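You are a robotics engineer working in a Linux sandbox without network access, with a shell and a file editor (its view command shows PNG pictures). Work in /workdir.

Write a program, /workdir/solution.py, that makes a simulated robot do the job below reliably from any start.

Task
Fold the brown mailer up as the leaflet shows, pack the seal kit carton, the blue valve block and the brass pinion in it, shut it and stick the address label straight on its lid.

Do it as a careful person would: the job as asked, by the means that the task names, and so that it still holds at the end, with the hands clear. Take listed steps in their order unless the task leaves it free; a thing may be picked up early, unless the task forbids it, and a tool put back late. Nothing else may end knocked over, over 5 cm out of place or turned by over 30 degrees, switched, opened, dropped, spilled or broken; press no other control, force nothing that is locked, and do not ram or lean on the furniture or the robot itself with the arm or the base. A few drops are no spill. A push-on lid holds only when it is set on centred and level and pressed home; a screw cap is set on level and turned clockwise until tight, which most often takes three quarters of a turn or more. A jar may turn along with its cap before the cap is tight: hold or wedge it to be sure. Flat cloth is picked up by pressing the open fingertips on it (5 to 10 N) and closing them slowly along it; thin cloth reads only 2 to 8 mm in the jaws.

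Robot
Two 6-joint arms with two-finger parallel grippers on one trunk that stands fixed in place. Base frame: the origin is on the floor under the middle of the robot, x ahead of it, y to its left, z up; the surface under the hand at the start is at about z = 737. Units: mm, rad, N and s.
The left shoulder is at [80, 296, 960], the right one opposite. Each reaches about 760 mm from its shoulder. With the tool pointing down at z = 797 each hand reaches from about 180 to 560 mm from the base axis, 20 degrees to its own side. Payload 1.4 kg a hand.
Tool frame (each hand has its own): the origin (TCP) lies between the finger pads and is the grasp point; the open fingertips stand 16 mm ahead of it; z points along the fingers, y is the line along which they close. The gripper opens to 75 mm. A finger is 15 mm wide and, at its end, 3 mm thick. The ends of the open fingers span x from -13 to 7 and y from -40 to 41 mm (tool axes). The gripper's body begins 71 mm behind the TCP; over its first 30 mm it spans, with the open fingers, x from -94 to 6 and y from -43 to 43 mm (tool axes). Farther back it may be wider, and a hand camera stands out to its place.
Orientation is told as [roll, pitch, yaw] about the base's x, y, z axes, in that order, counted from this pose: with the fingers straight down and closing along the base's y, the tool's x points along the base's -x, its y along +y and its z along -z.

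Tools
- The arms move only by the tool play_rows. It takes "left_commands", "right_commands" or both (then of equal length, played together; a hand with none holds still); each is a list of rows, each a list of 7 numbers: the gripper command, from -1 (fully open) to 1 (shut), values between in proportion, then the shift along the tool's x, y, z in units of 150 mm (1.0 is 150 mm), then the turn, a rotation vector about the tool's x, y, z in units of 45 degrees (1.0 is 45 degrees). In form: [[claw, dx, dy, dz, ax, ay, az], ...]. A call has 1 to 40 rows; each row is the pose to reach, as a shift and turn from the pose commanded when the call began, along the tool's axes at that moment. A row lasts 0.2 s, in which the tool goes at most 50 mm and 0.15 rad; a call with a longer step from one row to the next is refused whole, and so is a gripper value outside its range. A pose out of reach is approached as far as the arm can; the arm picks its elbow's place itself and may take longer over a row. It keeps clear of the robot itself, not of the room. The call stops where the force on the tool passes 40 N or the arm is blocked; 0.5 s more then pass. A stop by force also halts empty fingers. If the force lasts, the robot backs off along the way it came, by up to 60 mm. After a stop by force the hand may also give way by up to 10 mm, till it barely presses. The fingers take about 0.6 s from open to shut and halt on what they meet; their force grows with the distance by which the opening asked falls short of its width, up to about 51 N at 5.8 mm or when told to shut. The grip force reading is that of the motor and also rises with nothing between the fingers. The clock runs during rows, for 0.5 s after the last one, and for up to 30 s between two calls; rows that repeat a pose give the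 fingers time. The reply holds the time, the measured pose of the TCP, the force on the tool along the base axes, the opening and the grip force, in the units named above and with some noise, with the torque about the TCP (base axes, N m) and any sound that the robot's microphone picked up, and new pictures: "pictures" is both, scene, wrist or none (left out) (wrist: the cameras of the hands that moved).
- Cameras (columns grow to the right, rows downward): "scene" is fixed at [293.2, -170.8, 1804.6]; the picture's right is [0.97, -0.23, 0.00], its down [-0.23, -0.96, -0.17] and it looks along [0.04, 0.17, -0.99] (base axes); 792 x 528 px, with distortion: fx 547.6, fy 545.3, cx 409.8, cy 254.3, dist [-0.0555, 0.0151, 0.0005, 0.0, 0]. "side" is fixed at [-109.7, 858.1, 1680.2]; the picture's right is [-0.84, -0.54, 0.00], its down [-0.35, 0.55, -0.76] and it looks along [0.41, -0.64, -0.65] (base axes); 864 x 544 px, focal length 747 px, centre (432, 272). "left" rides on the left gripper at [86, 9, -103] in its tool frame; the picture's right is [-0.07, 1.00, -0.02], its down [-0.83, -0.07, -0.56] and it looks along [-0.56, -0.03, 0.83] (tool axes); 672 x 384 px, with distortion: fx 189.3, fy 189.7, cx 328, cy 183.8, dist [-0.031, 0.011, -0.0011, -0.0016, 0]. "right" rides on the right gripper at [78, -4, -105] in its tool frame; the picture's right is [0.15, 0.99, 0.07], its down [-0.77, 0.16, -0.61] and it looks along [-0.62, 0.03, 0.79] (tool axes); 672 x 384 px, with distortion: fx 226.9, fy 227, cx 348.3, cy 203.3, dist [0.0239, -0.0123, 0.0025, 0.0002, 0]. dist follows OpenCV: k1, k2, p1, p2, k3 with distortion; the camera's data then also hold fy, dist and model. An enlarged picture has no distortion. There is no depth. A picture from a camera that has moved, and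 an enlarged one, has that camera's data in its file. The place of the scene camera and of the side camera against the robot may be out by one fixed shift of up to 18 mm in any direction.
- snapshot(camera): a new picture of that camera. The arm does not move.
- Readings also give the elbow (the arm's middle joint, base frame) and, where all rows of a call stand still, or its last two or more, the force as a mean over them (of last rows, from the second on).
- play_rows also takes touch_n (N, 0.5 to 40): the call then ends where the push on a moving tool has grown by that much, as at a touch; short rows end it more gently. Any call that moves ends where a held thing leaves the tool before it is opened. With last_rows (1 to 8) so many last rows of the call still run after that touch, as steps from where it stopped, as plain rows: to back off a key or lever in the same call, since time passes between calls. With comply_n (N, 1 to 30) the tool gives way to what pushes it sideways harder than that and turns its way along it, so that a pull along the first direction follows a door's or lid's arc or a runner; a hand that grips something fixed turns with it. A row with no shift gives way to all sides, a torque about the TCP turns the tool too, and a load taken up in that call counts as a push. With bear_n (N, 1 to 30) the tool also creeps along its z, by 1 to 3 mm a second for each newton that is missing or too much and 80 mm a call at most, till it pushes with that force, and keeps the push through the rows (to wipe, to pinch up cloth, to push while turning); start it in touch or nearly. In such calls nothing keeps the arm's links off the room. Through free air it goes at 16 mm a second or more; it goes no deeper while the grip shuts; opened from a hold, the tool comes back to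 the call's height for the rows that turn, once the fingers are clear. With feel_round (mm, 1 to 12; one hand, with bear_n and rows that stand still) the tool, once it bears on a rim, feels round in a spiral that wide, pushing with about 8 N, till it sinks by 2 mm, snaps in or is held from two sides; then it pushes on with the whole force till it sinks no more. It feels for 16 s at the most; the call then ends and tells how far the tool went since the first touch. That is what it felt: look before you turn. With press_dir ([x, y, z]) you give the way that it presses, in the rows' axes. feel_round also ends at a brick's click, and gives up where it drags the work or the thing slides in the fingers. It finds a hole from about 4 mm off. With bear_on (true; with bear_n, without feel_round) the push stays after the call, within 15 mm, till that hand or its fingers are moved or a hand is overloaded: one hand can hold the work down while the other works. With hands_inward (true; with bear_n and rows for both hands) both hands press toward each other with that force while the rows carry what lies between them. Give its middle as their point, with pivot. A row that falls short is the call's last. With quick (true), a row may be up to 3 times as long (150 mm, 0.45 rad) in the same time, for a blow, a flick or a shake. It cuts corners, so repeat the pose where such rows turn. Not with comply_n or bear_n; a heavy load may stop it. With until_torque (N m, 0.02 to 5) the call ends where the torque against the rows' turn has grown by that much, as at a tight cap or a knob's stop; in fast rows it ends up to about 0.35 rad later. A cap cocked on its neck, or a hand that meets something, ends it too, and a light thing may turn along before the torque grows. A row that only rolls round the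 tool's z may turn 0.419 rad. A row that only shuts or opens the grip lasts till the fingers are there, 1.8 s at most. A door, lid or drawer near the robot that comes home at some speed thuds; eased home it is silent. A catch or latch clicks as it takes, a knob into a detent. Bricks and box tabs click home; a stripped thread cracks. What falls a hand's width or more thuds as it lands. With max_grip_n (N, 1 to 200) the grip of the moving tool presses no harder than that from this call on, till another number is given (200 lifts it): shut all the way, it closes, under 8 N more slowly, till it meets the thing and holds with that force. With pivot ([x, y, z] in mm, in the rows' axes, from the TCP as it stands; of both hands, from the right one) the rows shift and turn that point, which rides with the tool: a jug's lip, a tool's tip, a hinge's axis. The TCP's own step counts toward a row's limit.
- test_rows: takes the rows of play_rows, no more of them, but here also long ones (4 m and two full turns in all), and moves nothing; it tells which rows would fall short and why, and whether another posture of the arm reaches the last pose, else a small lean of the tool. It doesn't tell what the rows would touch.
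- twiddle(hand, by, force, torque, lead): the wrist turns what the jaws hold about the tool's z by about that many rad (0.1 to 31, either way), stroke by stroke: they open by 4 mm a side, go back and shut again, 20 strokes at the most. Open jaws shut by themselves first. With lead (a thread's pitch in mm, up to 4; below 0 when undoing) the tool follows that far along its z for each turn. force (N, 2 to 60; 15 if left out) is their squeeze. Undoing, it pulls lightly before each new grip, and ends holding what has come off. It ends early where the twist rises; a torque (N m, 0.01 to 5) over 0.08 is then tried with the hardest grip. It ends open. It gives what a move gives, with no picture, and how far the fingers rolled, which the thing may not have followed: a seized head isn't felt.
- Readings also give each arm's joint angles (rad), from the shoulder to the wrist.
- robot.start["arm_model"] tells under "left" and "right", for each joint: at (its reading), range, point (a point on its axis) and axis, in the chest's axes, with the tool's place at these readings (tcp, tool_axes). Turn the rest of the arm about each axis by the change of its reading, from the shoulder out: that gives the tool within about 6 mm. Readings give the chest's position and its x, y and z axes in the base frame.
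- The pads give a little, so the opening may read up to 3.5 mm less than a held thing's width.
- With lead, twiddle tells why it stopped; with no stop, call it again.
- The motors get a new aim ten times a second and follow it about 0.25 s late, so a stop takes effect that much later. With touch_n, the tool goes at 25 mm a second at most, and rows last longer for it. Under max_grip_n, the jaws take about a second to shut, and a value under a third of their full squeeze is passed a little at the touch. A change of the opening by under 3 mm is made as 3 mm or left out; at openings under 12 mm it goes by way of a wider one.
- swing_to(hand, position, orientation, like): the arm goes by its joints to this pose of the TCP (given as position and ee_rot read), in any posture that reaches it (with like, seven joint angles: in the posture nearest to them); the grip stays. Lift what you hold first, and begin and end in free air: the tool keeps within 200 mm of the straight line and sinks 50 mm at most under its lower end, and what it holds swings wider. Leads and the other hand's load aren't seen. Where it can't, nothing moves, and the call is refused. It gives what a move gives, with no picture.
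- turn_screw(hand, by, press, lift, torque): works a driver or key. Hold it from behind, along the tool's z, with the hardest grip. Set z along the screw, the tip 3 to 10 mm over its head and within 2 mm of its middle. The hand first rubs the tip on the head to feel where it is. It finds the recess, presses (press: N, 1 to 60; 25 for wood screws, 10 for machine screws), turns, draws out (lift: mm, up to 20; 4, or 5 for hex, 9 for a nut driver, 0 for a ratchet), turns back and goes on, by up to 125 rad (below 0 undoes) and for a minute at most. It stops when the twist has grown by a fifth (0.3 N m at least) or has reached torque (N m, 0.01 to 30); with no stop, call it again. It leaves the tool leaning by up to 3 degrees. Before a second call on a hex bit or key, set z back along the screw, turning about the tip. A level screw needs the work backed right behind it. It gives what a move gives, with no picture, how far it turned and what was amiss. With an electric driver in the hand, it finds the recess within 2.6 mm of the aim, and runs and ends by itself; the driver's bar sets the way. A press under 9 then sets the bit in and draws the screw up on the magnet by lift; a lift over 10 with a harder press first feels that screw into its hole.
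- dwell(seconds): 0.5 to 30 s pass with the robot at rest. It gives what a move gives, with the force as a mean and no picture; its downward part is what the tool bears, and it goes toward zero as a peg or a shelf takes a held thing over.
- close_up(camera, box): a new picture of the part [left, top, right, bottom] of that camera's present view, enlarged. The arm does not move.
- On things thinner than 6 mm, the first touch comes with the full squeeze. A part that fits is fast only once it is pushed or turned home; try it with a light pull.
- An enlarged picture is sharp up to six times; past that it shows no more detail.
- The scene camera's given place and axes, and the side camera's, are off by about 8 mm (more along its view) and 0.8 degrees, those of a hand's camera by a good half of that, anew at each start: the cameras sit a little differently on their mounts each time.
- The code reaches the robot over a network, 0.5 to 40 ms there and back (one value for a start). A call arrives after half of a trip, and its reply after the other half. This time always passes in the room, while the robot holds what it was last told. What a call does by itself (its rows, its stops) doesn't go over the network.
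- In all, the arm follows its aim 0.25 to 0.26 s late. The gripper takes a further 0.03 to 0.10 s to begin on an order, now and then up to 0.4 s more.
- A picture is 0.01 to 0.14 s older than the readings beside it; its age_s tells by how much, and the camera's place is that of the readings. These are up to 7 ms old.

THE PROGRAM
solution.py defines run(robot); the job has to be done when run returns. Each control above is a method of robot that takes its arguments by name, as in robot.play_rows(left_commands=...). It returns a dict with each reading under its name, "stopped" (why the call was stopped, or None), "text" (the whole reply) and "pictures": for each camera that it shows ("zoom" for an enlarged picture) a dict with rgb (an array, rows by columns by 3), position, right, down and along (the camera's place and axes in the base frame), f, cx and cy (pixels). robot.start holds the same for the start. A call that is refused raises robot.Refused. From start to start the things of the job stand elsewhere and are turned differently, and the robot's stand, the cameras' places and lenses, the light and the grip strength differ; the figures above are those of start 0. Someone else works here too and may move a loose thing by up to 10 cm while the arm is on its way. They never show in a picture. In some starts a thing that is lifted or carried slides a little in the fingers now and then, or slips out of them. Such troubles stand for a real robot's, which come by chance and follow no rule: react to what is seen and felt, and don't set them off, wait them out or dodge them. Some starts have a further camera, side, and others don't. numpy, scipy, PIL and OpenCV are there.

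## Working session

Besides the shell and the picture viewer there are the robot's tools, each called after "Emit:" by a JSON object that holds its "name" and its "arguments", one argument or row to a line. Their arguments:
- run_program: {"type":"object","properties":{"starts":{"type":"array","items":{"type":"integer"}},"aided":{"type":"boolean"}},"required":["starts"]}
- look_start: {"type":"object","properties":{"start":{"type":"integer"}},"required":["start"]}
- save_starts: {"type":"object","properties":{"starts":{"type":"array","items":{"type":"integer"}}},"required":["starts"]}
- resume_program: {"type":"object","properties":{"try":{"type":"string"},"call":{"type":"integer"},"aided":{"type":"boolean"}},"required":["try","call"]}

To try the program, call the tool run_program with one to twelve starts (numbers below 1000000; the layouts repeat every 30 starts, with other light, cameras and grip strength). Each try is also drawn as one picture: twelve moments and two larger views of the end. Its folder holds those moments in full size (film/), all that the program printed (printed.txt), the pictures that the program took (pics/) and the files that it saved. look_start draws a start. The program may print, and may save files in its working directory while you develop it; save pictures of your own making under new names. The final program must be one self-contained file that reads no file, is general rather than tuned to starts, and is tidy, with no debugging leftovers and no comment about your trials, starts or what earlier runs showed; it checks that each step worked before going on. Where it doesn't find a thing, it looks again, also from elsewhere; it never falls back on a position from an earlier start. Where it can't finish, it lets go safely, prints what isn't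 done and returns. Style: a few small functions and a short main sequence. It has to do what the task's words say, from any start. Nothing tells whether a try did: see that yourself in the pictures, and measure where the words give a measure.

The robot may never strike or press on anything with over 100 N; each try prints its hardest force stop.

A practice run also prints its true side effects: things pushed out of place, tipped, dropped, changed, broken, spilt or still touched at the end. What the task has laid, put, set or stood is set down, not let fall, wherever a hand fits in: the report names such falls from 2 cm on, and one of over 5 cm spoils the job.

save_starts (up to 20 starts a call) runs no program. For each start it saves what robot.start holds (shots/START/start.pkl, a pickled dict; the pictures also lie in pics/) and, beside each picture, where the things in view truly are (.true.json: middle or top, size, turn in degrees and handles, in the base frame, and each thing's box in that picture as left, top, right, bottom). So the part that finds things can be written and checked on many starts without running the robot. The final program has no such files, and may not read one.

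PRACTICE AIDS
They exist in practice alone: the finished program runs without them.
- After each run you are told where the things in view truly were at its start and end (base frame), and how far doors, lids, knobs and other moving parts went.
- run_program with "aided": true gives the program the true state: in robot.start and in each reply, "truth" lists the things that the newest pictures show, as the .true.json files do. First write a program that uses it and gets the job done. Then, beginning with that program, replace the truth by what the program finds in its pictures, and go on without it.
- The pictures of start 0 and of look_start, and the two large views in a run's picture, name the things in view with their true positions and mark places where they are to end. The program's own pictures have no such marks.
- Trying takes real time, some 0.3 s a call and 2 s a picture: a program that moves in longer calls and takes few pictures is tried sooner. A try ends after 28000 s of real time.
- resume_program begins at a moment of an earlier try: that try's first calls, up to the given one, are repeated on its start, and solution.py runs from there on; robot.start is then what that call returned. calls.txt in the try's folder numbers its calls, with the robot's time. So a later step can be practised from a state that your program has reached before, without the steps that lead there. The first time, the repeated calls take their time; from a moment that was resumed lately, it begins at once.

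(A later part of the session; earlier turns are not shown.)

```bash
cd /workdir && wc -l src/*.py && cat src/kin.py src/motion.py
```

```text
  154 src/bench.py
  134 src/dev.py
  189 src/find.py
  244 src/fold.py
  116 src/kin.py
   66 src/label.py
   52 src/main.py
  143 src/model.py
  143 src/motion.py
  156 src/pack.py
  113 src/shut.py
  161 src/vision.py
 1671 total
import re
from contextlib import suppress
from copy import deepcopy
from functools import partial

import cv2
import numpy as np
from scipy import ndimage
from scipy.spatial import cKDTree
from scipy.spatial.transform import Rotation

X, Y, Z = np.eye(3)
LEVEL = X + Y


class Failed(Exception):
    """A step could not be done."""


# ---------------------------------------------------------------- geometry

def vec(*a):
    return np.array(a, float)


def unit(v):
    return np.asarray(v) / np.linalg.norm(v, axis=-1, keepdims=True)


def dot(a, b):
    return (a * b).sum(-1)


def spin(degrees):
    """The matrix of a rotation vector given in degrees."""
    return cv2.Rodrigues(np.radians(degrees))[0]


def toward(a, b, degrees):
    """The direction that lies so many degrees from a toward b."""
    return a * np.cos(np.radians(degrees)) + b * np.sin(np.radians(degrees))


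def attitude(pointing, camera_side):
    """Tool axes with the fingers along `pointing` and the hand camera toward `camera_side`."""
    z = unit(pointing)
    y = unit(np.cross(z, camera_side))
    return np.column_stack([np.cross(y, z), y, z])


# ---------------------------------------------------------------- arms

DOWN = attitude(-Z, -X)
TIP = vec(-2, 0, 16)
STIFFNESS = vec(1400, 1400, 1400, 175, 175, 175)  # N mm for each degree
CHEST, SHOULDER = (vec(0, 0, 800), 0, (153, 410, 61)), (vec(60, 300, 900), 0, (45, 45, 100))
JOINT_RANGE = np.array([[-148, 173], [-88, 118], [24, 175], [-88, 88], [-88, 88], [-118, 118]])


def shoulder(sign):
    return vec(60, 300 * sign, 960)


def joints(sign, p, R):
    """Joint angles in degrees that put the fingertips at these poses; sign is 1 for the left arm, -1 for the right."""
    wrist, (x, y, z) = p - R @ (TIP + (44, 0, 166.3)) - shoulder(sign), np.moveaxis(R, -1, 0)
    out = unit(wrist * LEVEL)
    across, pitch = out @ spin(-90 * Z), np.arctan2(-z @ Z, dot(z, out))
    r, h = dot(wrist, out) - 20 - 74 * np.cos(pitch), wrist @ Z + 74 * np.sin(pitch)
    upper, fore, d = 264, np.hypot(245, 60), np.clip(np.hypot(r, h), 20, 516.2)
    lift = np.arctan2(r, h) - np.arccos((upper ** 2 + d ** 2 - fore ** 2) / (2 * upper * d))
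    elbow = np.pi - np.arccos((upper ** 2 + fore ** 2 - d ** 2) / (2 * upper * fore)) + np.arctan2(60, 245)
    return np.degrees([np.arctan2(out @ Y, out @ X), lift, elbow, pitch - lift - elbow + np.pi / 2,
                       np.arcsin(dot(z, across)), np.arctan2(dot(x, across), dot(y, across))]).T


def chain(sign, q):
    """A point on each joint's axis, and the axes."""
    pan = spin(q[0] * Z)
    upper, fore, wrist = (pan @ spin(a * Y) for a in np.cumsum(q[1:4]) - (0, 90, 90))
    links = [shoulder(sign), pan @ (20, 0, 0), upper @ (0, 0, 264), fore @ (245, 0, 60), wrist @ (74, 0, 0), 0 * X]
    return np.cumsum(links, axis=0), np.array([Z, pan @ Y, pan @ Y, pan @ Y, wrist @ Z, wrist @ spin(q[4] * Z) @ X])


def bent(sign, p, R, bends):
    """Where a pose of the fingertips gets to when the joints turn on by `bends`."""
    points, axes = chain(sign, joints(sign, p, R))
    for point, axis, bend in zip(points[::-1], axes[::-1], bends[::-1]):
        turn = spin(axis * bend)
        p, R = point + turn @ (p - point), turn @ R
    return p, R


def leeway(sign, p, R):
    """Degrees that the joints have left at these poses; below zero a pose is out of reach."""
    q = joints(sign, p, R)
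    stretch = 257 - 258 * np.cos(np.radians(q[..., 2] / 2 - 7))
    return np.minimum(np.minimum(q - JOINT_RANGE[:, 0], JOINT_RANGE[:, 1] - q).min(-1), stretch)


def skin(gap):
    """Points on a hand and its camera, from the fingertips and in the hand's axes."""
    half = [(x, gap / 2 + y, -d) for d, y, xs in ((0, 2, (-6, 6)), (36, 10, (-38, 8)), (72, 26, (-92, -43, 8))) for x in xs]
    half += [(8, 44, -105), (-94, 44, -105), (108, 12, -138), (96, 12, -122), (94, 12, -153), (-12, 30, -200), (-72, 30, -200)]
    return np.vstack([half, np.multiply(half, (1, -1, 1))])


def outside(points, middle, heading, half):
    """How far the nearest of the points is from an upright block."""
    return (abs((points - middle) @ spin(heading * Z)) - half).max(-1).min(-1)


def room(blocks, sign, p, R, gap):
    """The leeway of the joints or, where that is less, half of the mm that the hand has to spare beside the blocks."""
    points = p[..., None, :] + skin(gap) @ np.swapaxes(R, -1, -2)
    return np.min([leeway(sign, p, R)] + [outside(points, *block) / 2 - 5 for block in blocks], axis=0)


def to(p=None, R=None, gap=None, force=0 * X, speed=150, wait=0):
    """A waypoint of the fingertips and the force they press with there; a pose or gap left out stays."""
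    return p, R, gap, force, speed, wait


class Hand:
    """One arm. `at` and `axes` tell where its fingertips are; `p`, `R`, `gap` and `push` what they were told."""

    def __init__(self, side, reading):
        self.side, self.sign = side, 1 if side == "left" else -1
        self.error = np.zeros(17)  # joint zeros, shift and tilt of the shoulder, shift and turn of the camera
        self.read(reading)
        self.gap = self.width
        self.relax()

    def read(self, reading):
        R = Rotation.from_euler("xyz", reading[self.side + "_ee_rot"]).as_matrix() @ DOWN
        self.reading = reading[self.side + "_position"] + R @ TIP, R
        self.width = reading[self.side + "_grip_width"]

    def relax(self):
        self.aim, self.push = self.reading, 0 * X
        self.contact = 0 * X  # from the fingertips to where the hand presses, in its own axes
        self.p, self.R = self.true(*self.aim)

    @property
    def at(self):
        return self.true(*self.reading)[0]

    @property
    def axes(self):
        return self.true(*self.reading)[1]

    @property
    def force(self):
        """What the fingertips press with, reckoned from how far the joints are bent."""
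        q = joints(self.sign, *self.reading)
        points, axes = chain(self.sign, q)
        return np.linalg.pinv(np.cross(axes, self.reading[0] - points) / STIFFNESS[:, None]) @ (joints(self.sign, *self.aim) - q)

    def true(self, p, R):
        """The true pose that goes with one read from the motors."""
        p, R = bent(self.sign, p, R, self.error[:6])
        root, tilt = shoulder(self.sign), spin([*self.error[9:11], 0])
        return root + self.error[6:9] + tilt @ (p - root), tilt @ R

    def aim_for(self, p, R, force):
        """The pose to tell the motors, so that the soft joints press with `force` at the true pose (p, R)."""
        root, tilt = shoulder(self.sign), spin([*self.error[9:11], 0])
        p, R = root + (p - root - self.error[6:9]) @ tilt, tilt.T @ R
        points, axes = chain(self.sign, joints(self.sign, p, R))
        return bent(self.sign, p, R, np.cross(axes, p + R @ self.contact - points) @ force / STIFFNESS - self.error[:6])

    def order(self, p, R, gap, force):
        """The same, but kept off the robot's chest."""
        p, R = self.aim_for(p, R, force)
        return p + max(0, 11 - outside(p + skin(gap) @ R.T, *CHEST)) * X, R

    def steps(self, waypoints, start=None):
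        """One (place, axes, gap, force) for each row along the waypoints."""
        steps = [start or (self.p, self.R, self.gap, self.push)]
        for *goal, speed, wait in waypoints:
            p, R, gap, force = steps[-1]
            p1, R1, gap1, force1 = (old if new is None else new for old, new in zip(steps[-1], goal))
            turn = Rotation.from_matrix(R.T @ R1).as_rotvec(degrees=True)
            (a, A), (b, B) = self.aim_for(p, R, force), self.aim_for(p1, R1, force1)
            count = max(np.linalg.norm(p1 - p) / (0.2 * speed), np.linalg.norm(b - a) / 35,
                        Rotation.from_matrix(A.T @ B).magnitude() / 0.12, abs(gap1 - gap) / 25, 1)
            for k in np.linspace(0, 1, int(np.ceil(count)) + 1)[1:]:
                steps.append((p + (p1 - p) * k, R @ spin(turn * k), gap + (gap1 - gap) * k, force + (force1 - force) * k))
            steps += steps[-1:] * round(wait / 0.2)
        return steps[1:]

    def row(self, *step):
        (p0, R0), (p, R), gap = self.aim, self.order(*step), step[2]
        shift = (p - R @ TIP - p0 + R0 @ TIP) @ R0 / 150
        turn = Rotation.from_matrix(R0.T @ R).as_rotvec(degrees=True) / 45
        return [float(v) for v in (np.clip(1 - gap / 37.5, -1, 1), *shift, *turn)]


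class Arms:
    def __init__(self, robot):
        self.robot, self.heard = robot, ""
        self.left, self.right = self.hands = [Hand(side, robot.start) for side in ("left", "right")]

    def note(self, reply):
        """Takes the readings from a reply. A thing that leaves the fingers shows in their width, so that stop is let pass."""
        self.heard += reply["text"]
        for hand in self.hands:
            hand.read(reply)
            if reply["stopped"]:
                hand.relax()
        if reply["stopped"] and "left the tool" not in reply["stopped"]:
            raise Failed(reply["stopped"])
        if any(float(mm) > 12 for mm in re.findall(r"short by ([\d.]+) mm", reply["text"])):
            raise Failed("a pose was out of reach")

    def swing(self, hand, p, R, detour=True):
        """Goes through free air by the joints."""
        place, axes = aim = hand.order(p, R, hand.gap, 0 * X)
        angles = Rotation.from_matrix(axes @ DOWN).as_euler("xyz")
        try:
            self.note(self.robot.swing_to(hand=hand.side, position=(place - axes @ TIP).tolist(), orientation=angles.tolist()))
        except self.robot.Refused as refusal:
            if not detour:
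                raise Failed(refusal) from None
            for pose in (vec(300, 380 * hand.sign, 940), DOWN), (p, R):
                self.swing(hand, *pose, detour=False)
        hand.p, hand.R, hand.push, hand.aim = p, R, 0 * X, aim

    def move(self, paths, **options):
        """Plays {hand: waypoints} together."""
        self.play({hand: hand.steps(path) for hand, path in paths.items()}, **options)

    def play(self, steps, **options):
        """Plays {hand: steps}, in as many calls as it takes."""
        count = min(max(map(len, steps.values())), 40)
        part = {hand: steps.get(hand) or hand.steps([to(force=None)]) for hand in self.hands}
        part = {hand: (s + s[-1:] * count)[:count] for hand, s in part.items()}
        try:
            reply = self.robot.play_rows(**{h.side + "_commands": [h.row(*step) for step in s] for h, s in part.items()}, **options)
        except self.robot.Refused as refusal:
            raise Failed(refusal) from None
        done = max(map(int, re.findall(r"row (\d+)", reply["stopped"] or reply["text"])), default=count)
        if reply["stopped"] or 'short by' in reply["text"]: log('NOTE', done, count, (reply["stopped"] or re.search('(left|right) hand out.*', reply["text"])[0].replace('out of reach, approached as far as the arm can', ''))[:150])  #DEV
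        for hand, s in part.items():
            hand.p, hand.R, hand.gap, hand.push = s[done - 1]
            hand.aim = hand.order(*s[done - 1])
        self.note(reply)
        rest = {hand: hand.steps([to(*s[done - 1])] if reply["stopped"] else []) + steps.get(hand, [])[done:] for hand, s in part.items()}
        if any(rest.values()):
            self.play(rest, **options)

    def go(self, hand, *waypoints, **options):
        self.move({hand: waypoints}, **options)

    def settle(self, hand):
        """Makes up for what friction keeps a free hand short of its goal, and returns that much."""
        short = hand.p - hand.at
        self.go(hand, to(hand.p + short))
        return short
```

```bash
cd /workdir && cat src/bench.py src/pack.py src/main.py
```

```text
# ---------------------------------------------------------------- the work bench

TABLE = ground(vec(500, 50, 0), 900, 1500, 5)


class Bench(Arms):
    """The arms together with the cameras and with what is known of the things."""

    def __init__(self, robot):
        super().__init__(robot)
        self.box, self.label, self.parts, self.plan = Mailer(380, 0, 740, 0), Label(0, 0, 0, 0), {}, {}
        self.scene_error, self.blocks, self.free_top = np.zeros(6), [CHEST, SHOULDER], None

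    def view(self, hand):
        reply = self.robot.snapshot(camera=hand.side)
        return View(reply["pictures"][hand.side], hand.error, hand)

    def overview(self, middle=None, radius=None):
        """The scene camera's picture: all of it, or enlarged around a place."""
        if middle is None:
            return View(self.robot.snapshot(camera="scene")["pictures"]["scene"], self.scene_error)
        whole = View(self.robot.start["pictures"]["scene"], self.scene_error)
        ring = whole.pixels(middle + radius * CIRCLE)
        part = np.clip([ring.min(0), ring.max(0)], 0, whole.light.shape[::-1]).astype(int)
        return View(self.robot.close_up(camera="scene", box=part.ravel().tolist())["pictures"]["zoom"], self.scene_error)

    def locate(self):
        """Sees where the mailer has got to and how its creases stand. Returns the picture."""
        for span in 0, 300, 600:
            box = deepcopy(self.box)
            if span:
                self.park()
                turns = box.pose[3] + np.arange(-60, 61, 12)
                box.pose[:] = np.append(*spot(self.overview(), box.pattern(), box.pose[:3], span, span, turns)[1:])
            view = self.overview(box(60, 0, 0), 340)
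            keep(self, view)  #DEV
            count = align([view], box, [(box.pose, (20, 20, 0, 6))] + [(angle, 8) for angle in box.fold.values() if angle % 90])
            located(self, view, count / len(silhouette(box.faces(), view.camera()[0], 0)[0]), box)  #DEV
            if count > 0.55 * len(silhouette(box.faces(), view.camera()[0], 0)[0]):
                self.box = box
                return view
        raise Failed("the mailer is not to be seen as it should be")

    def check_folds(self):
        """Sees to it that no card shows any more where the folded panels lay."""
        view, points = self.locate(), self.box(ground(100 * X, 480, 520, 5).reshape(-1, 3))
        brown = sample(view.brown, view.pixels(points)[None])[0]
        card = [covered(self.box.faces(), view.camera()[0], points + 8 * way) for way in CIRCLE[::3]]
        bare = covered(Mailer(*self.box.pose).faces(), self.box(1e4 * Z), points) & ~np.any(card, 0) & (self.inland(points) > 10)
        limit = (np.nanpercentile(brown[np.all(card, 0)], 75) + np.nanmedian(brown[~np.any(card, 0)])) / 2
        log('  stray', 25 * (brown[bare] > limit).sum())  #DEV
        self.expect(25 * (brown[bare] > limit).sum() < 1000, "a flap has not stayed folded")

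    def inland(self, points):
        """How far points are from the table's edge and from whatever stands on it for good."""
        return ndimage.map_coordinates(self.free_top, np.moveaxis(points - TABLE[0, 0], -1, 0)[:2] / 5, order=1, cval=-99)

    def easiest(self, hand, choices, path, enough=12, blocks=()):
        """Returns the first choice whose path(choice) leaves the hand enough room, or else the best one; and that room."""
        rooms = []
        for choice in choices:
            waypoints = path(choice)
            rooms.append(min(room([*self.blocks, *blocks], hand.sign, *pose, gap)
                             for p, R, gap, force in hand.steps(waypoints, waypoints[0][:4]) for pose in ((p, R), hand.aim_for(p, R, force))))
            if rooms[-1] > enough:
                break
        return choices[np.argmax(rooms)], max(rooms)

    def work(self, hand, *waypoints, **options):
        """Plays waypoints given in the mailer's axes. If the other hand holds it down, that one braces against the push."""
        steps, other = {hand: hand.steps(self.box.placed(hand.sign, *w) for w in waypoints)}, self.other(hand)
        if other.push[2] < -5:
            steps[other] = [(other.p, other.R, other.gap, other.push * Z - 0.65 * force * LEVEL) for *_, force in steps[hand]]
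        self.play(steps, **options)

    def other(self, hand):
        return self.right if hand is self.left else self.left

    def reach(self, hand, p, R):
        self.swing(hand, *self.box.placed(hand.sign, p, R)[:2])

    def where(self, hand):
        return self.box.local(hand.at) * (1, hand.sign, 1)

    def meets(self, hand):
        """Whether something stands against the hand's push."""
        return hand.force @ unit(hand.push) > 1.6

    def clicks(self):
        return self.heard.count("click")

    def holds(self, hand, least, most):
        return least < hand.width < most

    def pinches(self, hand, least, most, what):
        self.expect(self.holds(hand, least, most), f"the fingers are {hand.width:.0f} mm apart on {what}")

    def park(self, *hands):
        for hand in hands or self.hands:
            aside = vec(0, 540 * hand.sign, 960)
            if not np.allclose(hand.p, aside):
                self.swing(hand, aside, attitude(-Z, -Y * hand.sign))

    def withdraw(self, hand):
        """Lets go of whatever the hand has, and backs out."""
        back = hand.at - 45 * hand.axes[:, 2]
        with suppress(Failed):
            self.go(hand, to(hand.at, hand.axes), to(gap=min(hand.width + 14, 75), wait=0.6), to(back, speed=60))
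        with suppress(Failed):
            self.go(hand, to(back * LEVEL + 20 * hand.sign * Y + max(back[2], self.box.pose[2] + 140) * Z), max_grip_n=200)

    def retreat(self):
        """Takes both hands away, the one that holds the work down last."""
        for hand in sorted(self.hands, key=lambda hand: -hand.push[2]):
            self.withdraw(hand)
        self.park()

    def expect(self, condition, complaint):
        if not condition:
            raise Failed(complaint)


class Rehearsal(Bench):
    """Goes through a step in thought only, and notes the hands' poses from where the mailer lies at first."""

    def __init__(self, bench, box):
        super().__init__(bench.robot)
        self.box, self.origin, self.label, self.blocks, self.poses = deepcopy(box), box(0, 0, 0), bench.label, bench.blocks, {}
        self.left.error, self.right.error = bench.left.error, bench.right.error

    def play(self, steps, **options):
        for hand in steps:
            for hand.p, hand.R, hand.gap, hand.push in steps[hand]:
                hand.reading = hand.aim_for(hand.p, hand.R, 0 * X)
                for p, R in (hand.p, hand.R), hand.aim_for(hand.p, hand.R, hand.push):
                    roughly = hand.sign, *p // 12, *R.ravel() // 0.15, hand.gap // 15
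                    self.poses[roughly] = hand.sign, p - self.origin, R, hand.gap

    def swing(self, hand, p, R):
        self.play({hand: [(p, R, hand.gap, 0 * X)]})

    def meets(self, hand):
        return True

    def clicks(self):
        return 2

    def holds(self, hand, least, most):
        return True

    def expect(self, condition, complaint):
        pass


# ---------------------------------------------------------------- the parts

# Width between the jaws, grip force, and the y and heading of the part's place in the box.
PARTS = {"carton": (46, 8, -44, 0), "block": (32, 25, 49, 0), "pinion": (35, 25, 6, -80)}
LEAN = 30


def best_grip(bench, name, leans, blocks, onward=()):
    """The hand's axes for taking a part and going on along some waypoints, and the room that they leave it."""
    place, heading = bench.parts[name]
    turns = range(0, 360, 30 if name == "pinion" else 180)
    grips = [spin((heading + turn) * Z) @ leaning(lean, 0) for lean in leans for turn in turns]
    return bench.easiest(bench.left, grips, lambda R: [to(place + 110 * Z, R, 75), to(place), *onward], 25, blocks)


def way_in(box, name):
    """Low waypoints from a part's place to the box's left side."""
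    return [to(box(30, 330, 30)), to(box(0, 200, 30), box.R @ spin(PARTS[name][3] * Z) @ leaning(LEAN, 0))]


def packing_grip(bench, name, box):
    return best_grip(bench, name, [LEAN], upright(box), way_in(box, name))


def upright(box):
    """The blocks that the tray and its raised lid take."""
    return [(box(0, 0, 0), box.pose[3], (70, 110, 76)), (box(106, 0, 0), box.pose[3], (40, 160, 275))]


def holds(bench, name):
    return abs(bench.left.width - PARTS[name][0]) < 9


def pick(bench, name, R):
    """Looks at a part from close by and, if it still lies as it did, takes it. Tells whether the hand has it."""
    hand, (place, heading), (width, force, *_) = bench.left, bench.parts[name], PARTS[name]
    bench.swing(hand, place + 110 * Z, R)
    bench.go(hand, to(place + 70 * Z, gap=75))
    view = bench.view(hand)
    score, *seen = spot(view, PATTERNS[name], place, 40, 40)
    spotted(bench, name, score, *seen, -1); keep(bench, view)  #DEV
    bench.parts[name] = now, turn = seen if score > 0.17 else seek(bench, name)
    turn = 0 if name == "pinion" else (turn - heading + 90) % 180 - 90
    if score <= 0.17 or np.linalg.norm(now - place) > 15 or abs(turn) > 12:
        return False
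    bench.go(hand, to(now + 30 * Z, spin(turn * Z) @ R, width + 24), to(now + 2 * Z, speed=60))
    bench.go(hand, to(gap=0, wait=1), max_grip_n=force)
    state(bench, 'grip')  #DEV
    if holds(bench, name):
        bench.go(hand, to(now + 30 * Z, speed=80))
    if not holds(bench, name):
        release(bench)
    return hand.gap == 0


def release(bench):
    hand = bench.left
    state(bench, 'down')  #DEV
    bench.go(hand, to(gap=min(hand.width + 9, 75), wait=1), to(hand.p + 25 * Z, speed=60))
    bench.go(hand, to(hand.p + 85 * Z), max_grip_n=200)


def distance_to(points, places):
    return cKDTree(np.vstack(points)[:, :2]).query(places[..., :2])[0]


def clearance(bench, places):
    """How far places are from wherever the mailer will come; it may pass more closely than it may lie."""
    lying, passing, pose = [], [], bench.box.pose
    for need in bench.plan.values():
        *between, last = (Mailer(*p)(need.outline) for p in need.route(bench, pose))
        lying, passing, pose = lying + [last], passing + between, need.place
    return np.minimum(distance_to(lying, places), distance_to(passing, places) + 30)


def draw_near(bench, name, blocks):
    """Presses a fingertip on a part that is beyond the hand's grasp, and draws it in."""
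    hand, top = bench.left, bench.parts[name][0] + 16 * Z
    out, mailer = unit((top - shoulder(1)) * LEVEL), bench.box(next(iter(bench.plan.values())).outline)
    others = [mailer] + [place for other, (place, _) in bench.parts.items() if other != name]
    ways = [(top - np.linspace(40, far, 4)[:, None] * (spin(a * Z) @ out), abs(a) / 8 - far / 10)
            for a in range(-70, 71, 10) for far in (80, 110, 140)]
    end = max(ways, key=lambda way: distance_to(others, way[0]).clip(0, 75) @ (1, 1, 1, 3) / 6 - way[1])[0][-1]
    choices = [attitude(toward(-Z, out, lean), np.cross(Z, out)) for lean in range(20, 66, 5)]
    bench.swing(hand, top + 70 * Z - 60 * out, bench.easiest(hand, choices, lambda R: [to(top + 30 * Z, R, 0), to(top), to(end)], 8, blocks)[0])
    bench.go(hand, to(top + 25 * Z, gap=0), to(top - 2 * Z, speed=50), to(force=-3 * Z))
    state(bench, 'press'); shot(bench, 'far', bench.box.local(top), 150)  #DEV
    bench.go(hand, to(end - 2 * Z, force=-3 * Z, speed=60))
    state(bench, 'drawn')  #DEV
    bench.withdraw(hand)


def free_place(bench, name, blocks):
    """Where the part in the hand can be put out of the way and within easy reach, and the hand's axes there."""
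    hand, places = bench.left, ground(vec(380, 420, bench.box.pose[2]), 440, 640, 10).reshape(-1, 3)
    others = [place for other, (place, _) in bench.parts.items() if other != name] + [shoulder(1)]
    turns = np.degrees(np.arctan2(*(places - shoulder(1)).T[1::-1]) - np.arctan2(-hand.R[0, 1], hand.R[1, 1]))
    R = np.array([spin(turn * Z) @ hand.R for turn in turns])
    free = np.min([clearance(bench, places), bench.inland(places) + 15, distance_to(others, places) - 5,
                   *(8 * room(bench.blocks + blocks, 1, places + up * Z, R, 75) for up in (0, 110))], axis=0)
    best = (free.clip(None, 85) - np.linalg.norm((places - (420, 400, 0)) * LEVEL, axis=1) / 8).argmax()
    log('aside', name, places[best], free[best].round())  #DEV
    return places[best], R[best]


def set_aside(bench, name, blocks):
    """Moves a part to a free place within easy reach."""
    R, spare = best_grip(bench, name, (LEAN, 15, 0, 40, -12), blocks)
    if spare < 4:
        draw_near(bench, name, blocks)
    elif pick(bench, name, R):
        place, R = free_place(bench, name, blocks)
        bench.go(bench.left, to(place + 30 * Z, R), to(place + Z, speed=60))
        release(bench)
    bench.parts[name] = seek(bench, name)


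def clear_parts(bench):
    """Sees to it that the parts lie out of the mailer's way, and can be picked up once it stands."""
    for _ in range(12):
        free = clearance(bench, np.array([place for place, _ in bench.parts.values()]))
        amiss = [name for name, spare in zip(bench.parts, free)
                 if spare < 68 or packing_grip(bench, name, Mailer(*bench.plan["pack the " + name].place))[1] < 6]
        if not amiss:
            break
        set_aside(bench, min(amiss, key=lambda name: np.linalg.norm(bench.parts[name][0] - shoulder(1))), [])


def fetch(bench, name):
    """Picks a part up and brings it beside the box."""
    for _ in range(8):
        R, spare = packing_grip(bench, name, bench.box)
        if spare < 1:
            set_aside(bench, name, upright(bench.box))
        elif pick(bench, name, R):
            bench.go(bench.left, *way_in(bench.box, name))
            if holds(bench, name):
                return
            release(bench)
            bench.parts[name] = seek(bench, name)
    raise Failed(f"the {name} could not be picked up")


def stow(bench, name):
    hand, (_, _, y, heading) = bench.left, PARTS[name]
    bench.work(hand, to((0, 180, 100), spin(heading * Z) @ leaning(LEAN, 0)), to((0, y, 100)), to((0, y, 35), speed=100))
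    short = bench.settle(hand) @ bench.box.R * LEVEL
    bench.work(hand, to(short + (0, y, 3), speed=50))
    arrived = holds(bench, name)
    release(bench)
    isinstance(bench, Rehearsal) or keep(bench, bench.view(hand))  #DEV
    bench.work(hand, to((-20, 240, 150)))
    bench.expect(arrived, f"the {name} slipped out of the fingers")
    bench.parts.pop(name, None)


# ---------------------------------------------------------------- the job

SIDES = "right", "left"

# For each step: how the mailer is slid to its place, what is fetched for it, and the ways of doing it.
STEPS = {
    "raise the front wall": (drag, None, [partial(raise_front, side=side) for side in SIDES]),
    "bend the front wall": (drag, None, [partial(bend_front, side=side, y=y) for y in (42, 80) for side in SIDES]),
    **{f"fold the {side} front ear": (drag, None, [partial(fold_front_ear, side=side)]) for side in SIDES[::-1]},
    **{f"fold the {side} back ear": (drag, None, [partial(fold_back_ear, side=side)]) for side in SIDES},
    "roll the left wall": (drag, None, [partial(first_side, ahead=ahead) for ahead in (0, 30, 60)]),
    "roll the right wall": (shift, None, [second_side]),
    **{"pack the " + name: (shift, partial(fetch, name=name), [partial(stow, name=name)]) for name in PARTS},
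    "shut the lid": (shift, None, [shut_lid]),
    "stick the label on": (partial(drag, grip=vec(0, 85, 75)), peel_label, [stick_label])}


def lay_out(bench):
    """Brings the flat blank to its first place, and has a closer look at it there."""
    clear_parts(bench)
    bench.park()
    bench.locate()
    make_room(bench, next(iter(STEPS)))
    calibrate(bench, bench.box)


def carry_out(bench, name):
    get = STEPS[name][1]
    bench.locate()
    make_room(bench, name)
    if get:
        get(bench)
    bench.plan[name].action(bench)
    bench.check_folds()
    del bench.plan[name]


def persist(bench, step, *details):
    """Does a step. If it fails, the hands back off and it is begun anew from how the mailer lies then."""
    before = deepcopy(bench.box.fold)
    for _ in range(2):
        try:  #DEV
            return step(bench, *details)  #DEV
        except Failed as e:  #DEV
            failure(bench, 'RETRY', e)  #DEV
        #FINAL with suppress(Failed):
        #FINAL     return step(bench, *details)
        bench.retreat()
        bench.box.fold = deepcopy(before)
    step(bench, *details)
```

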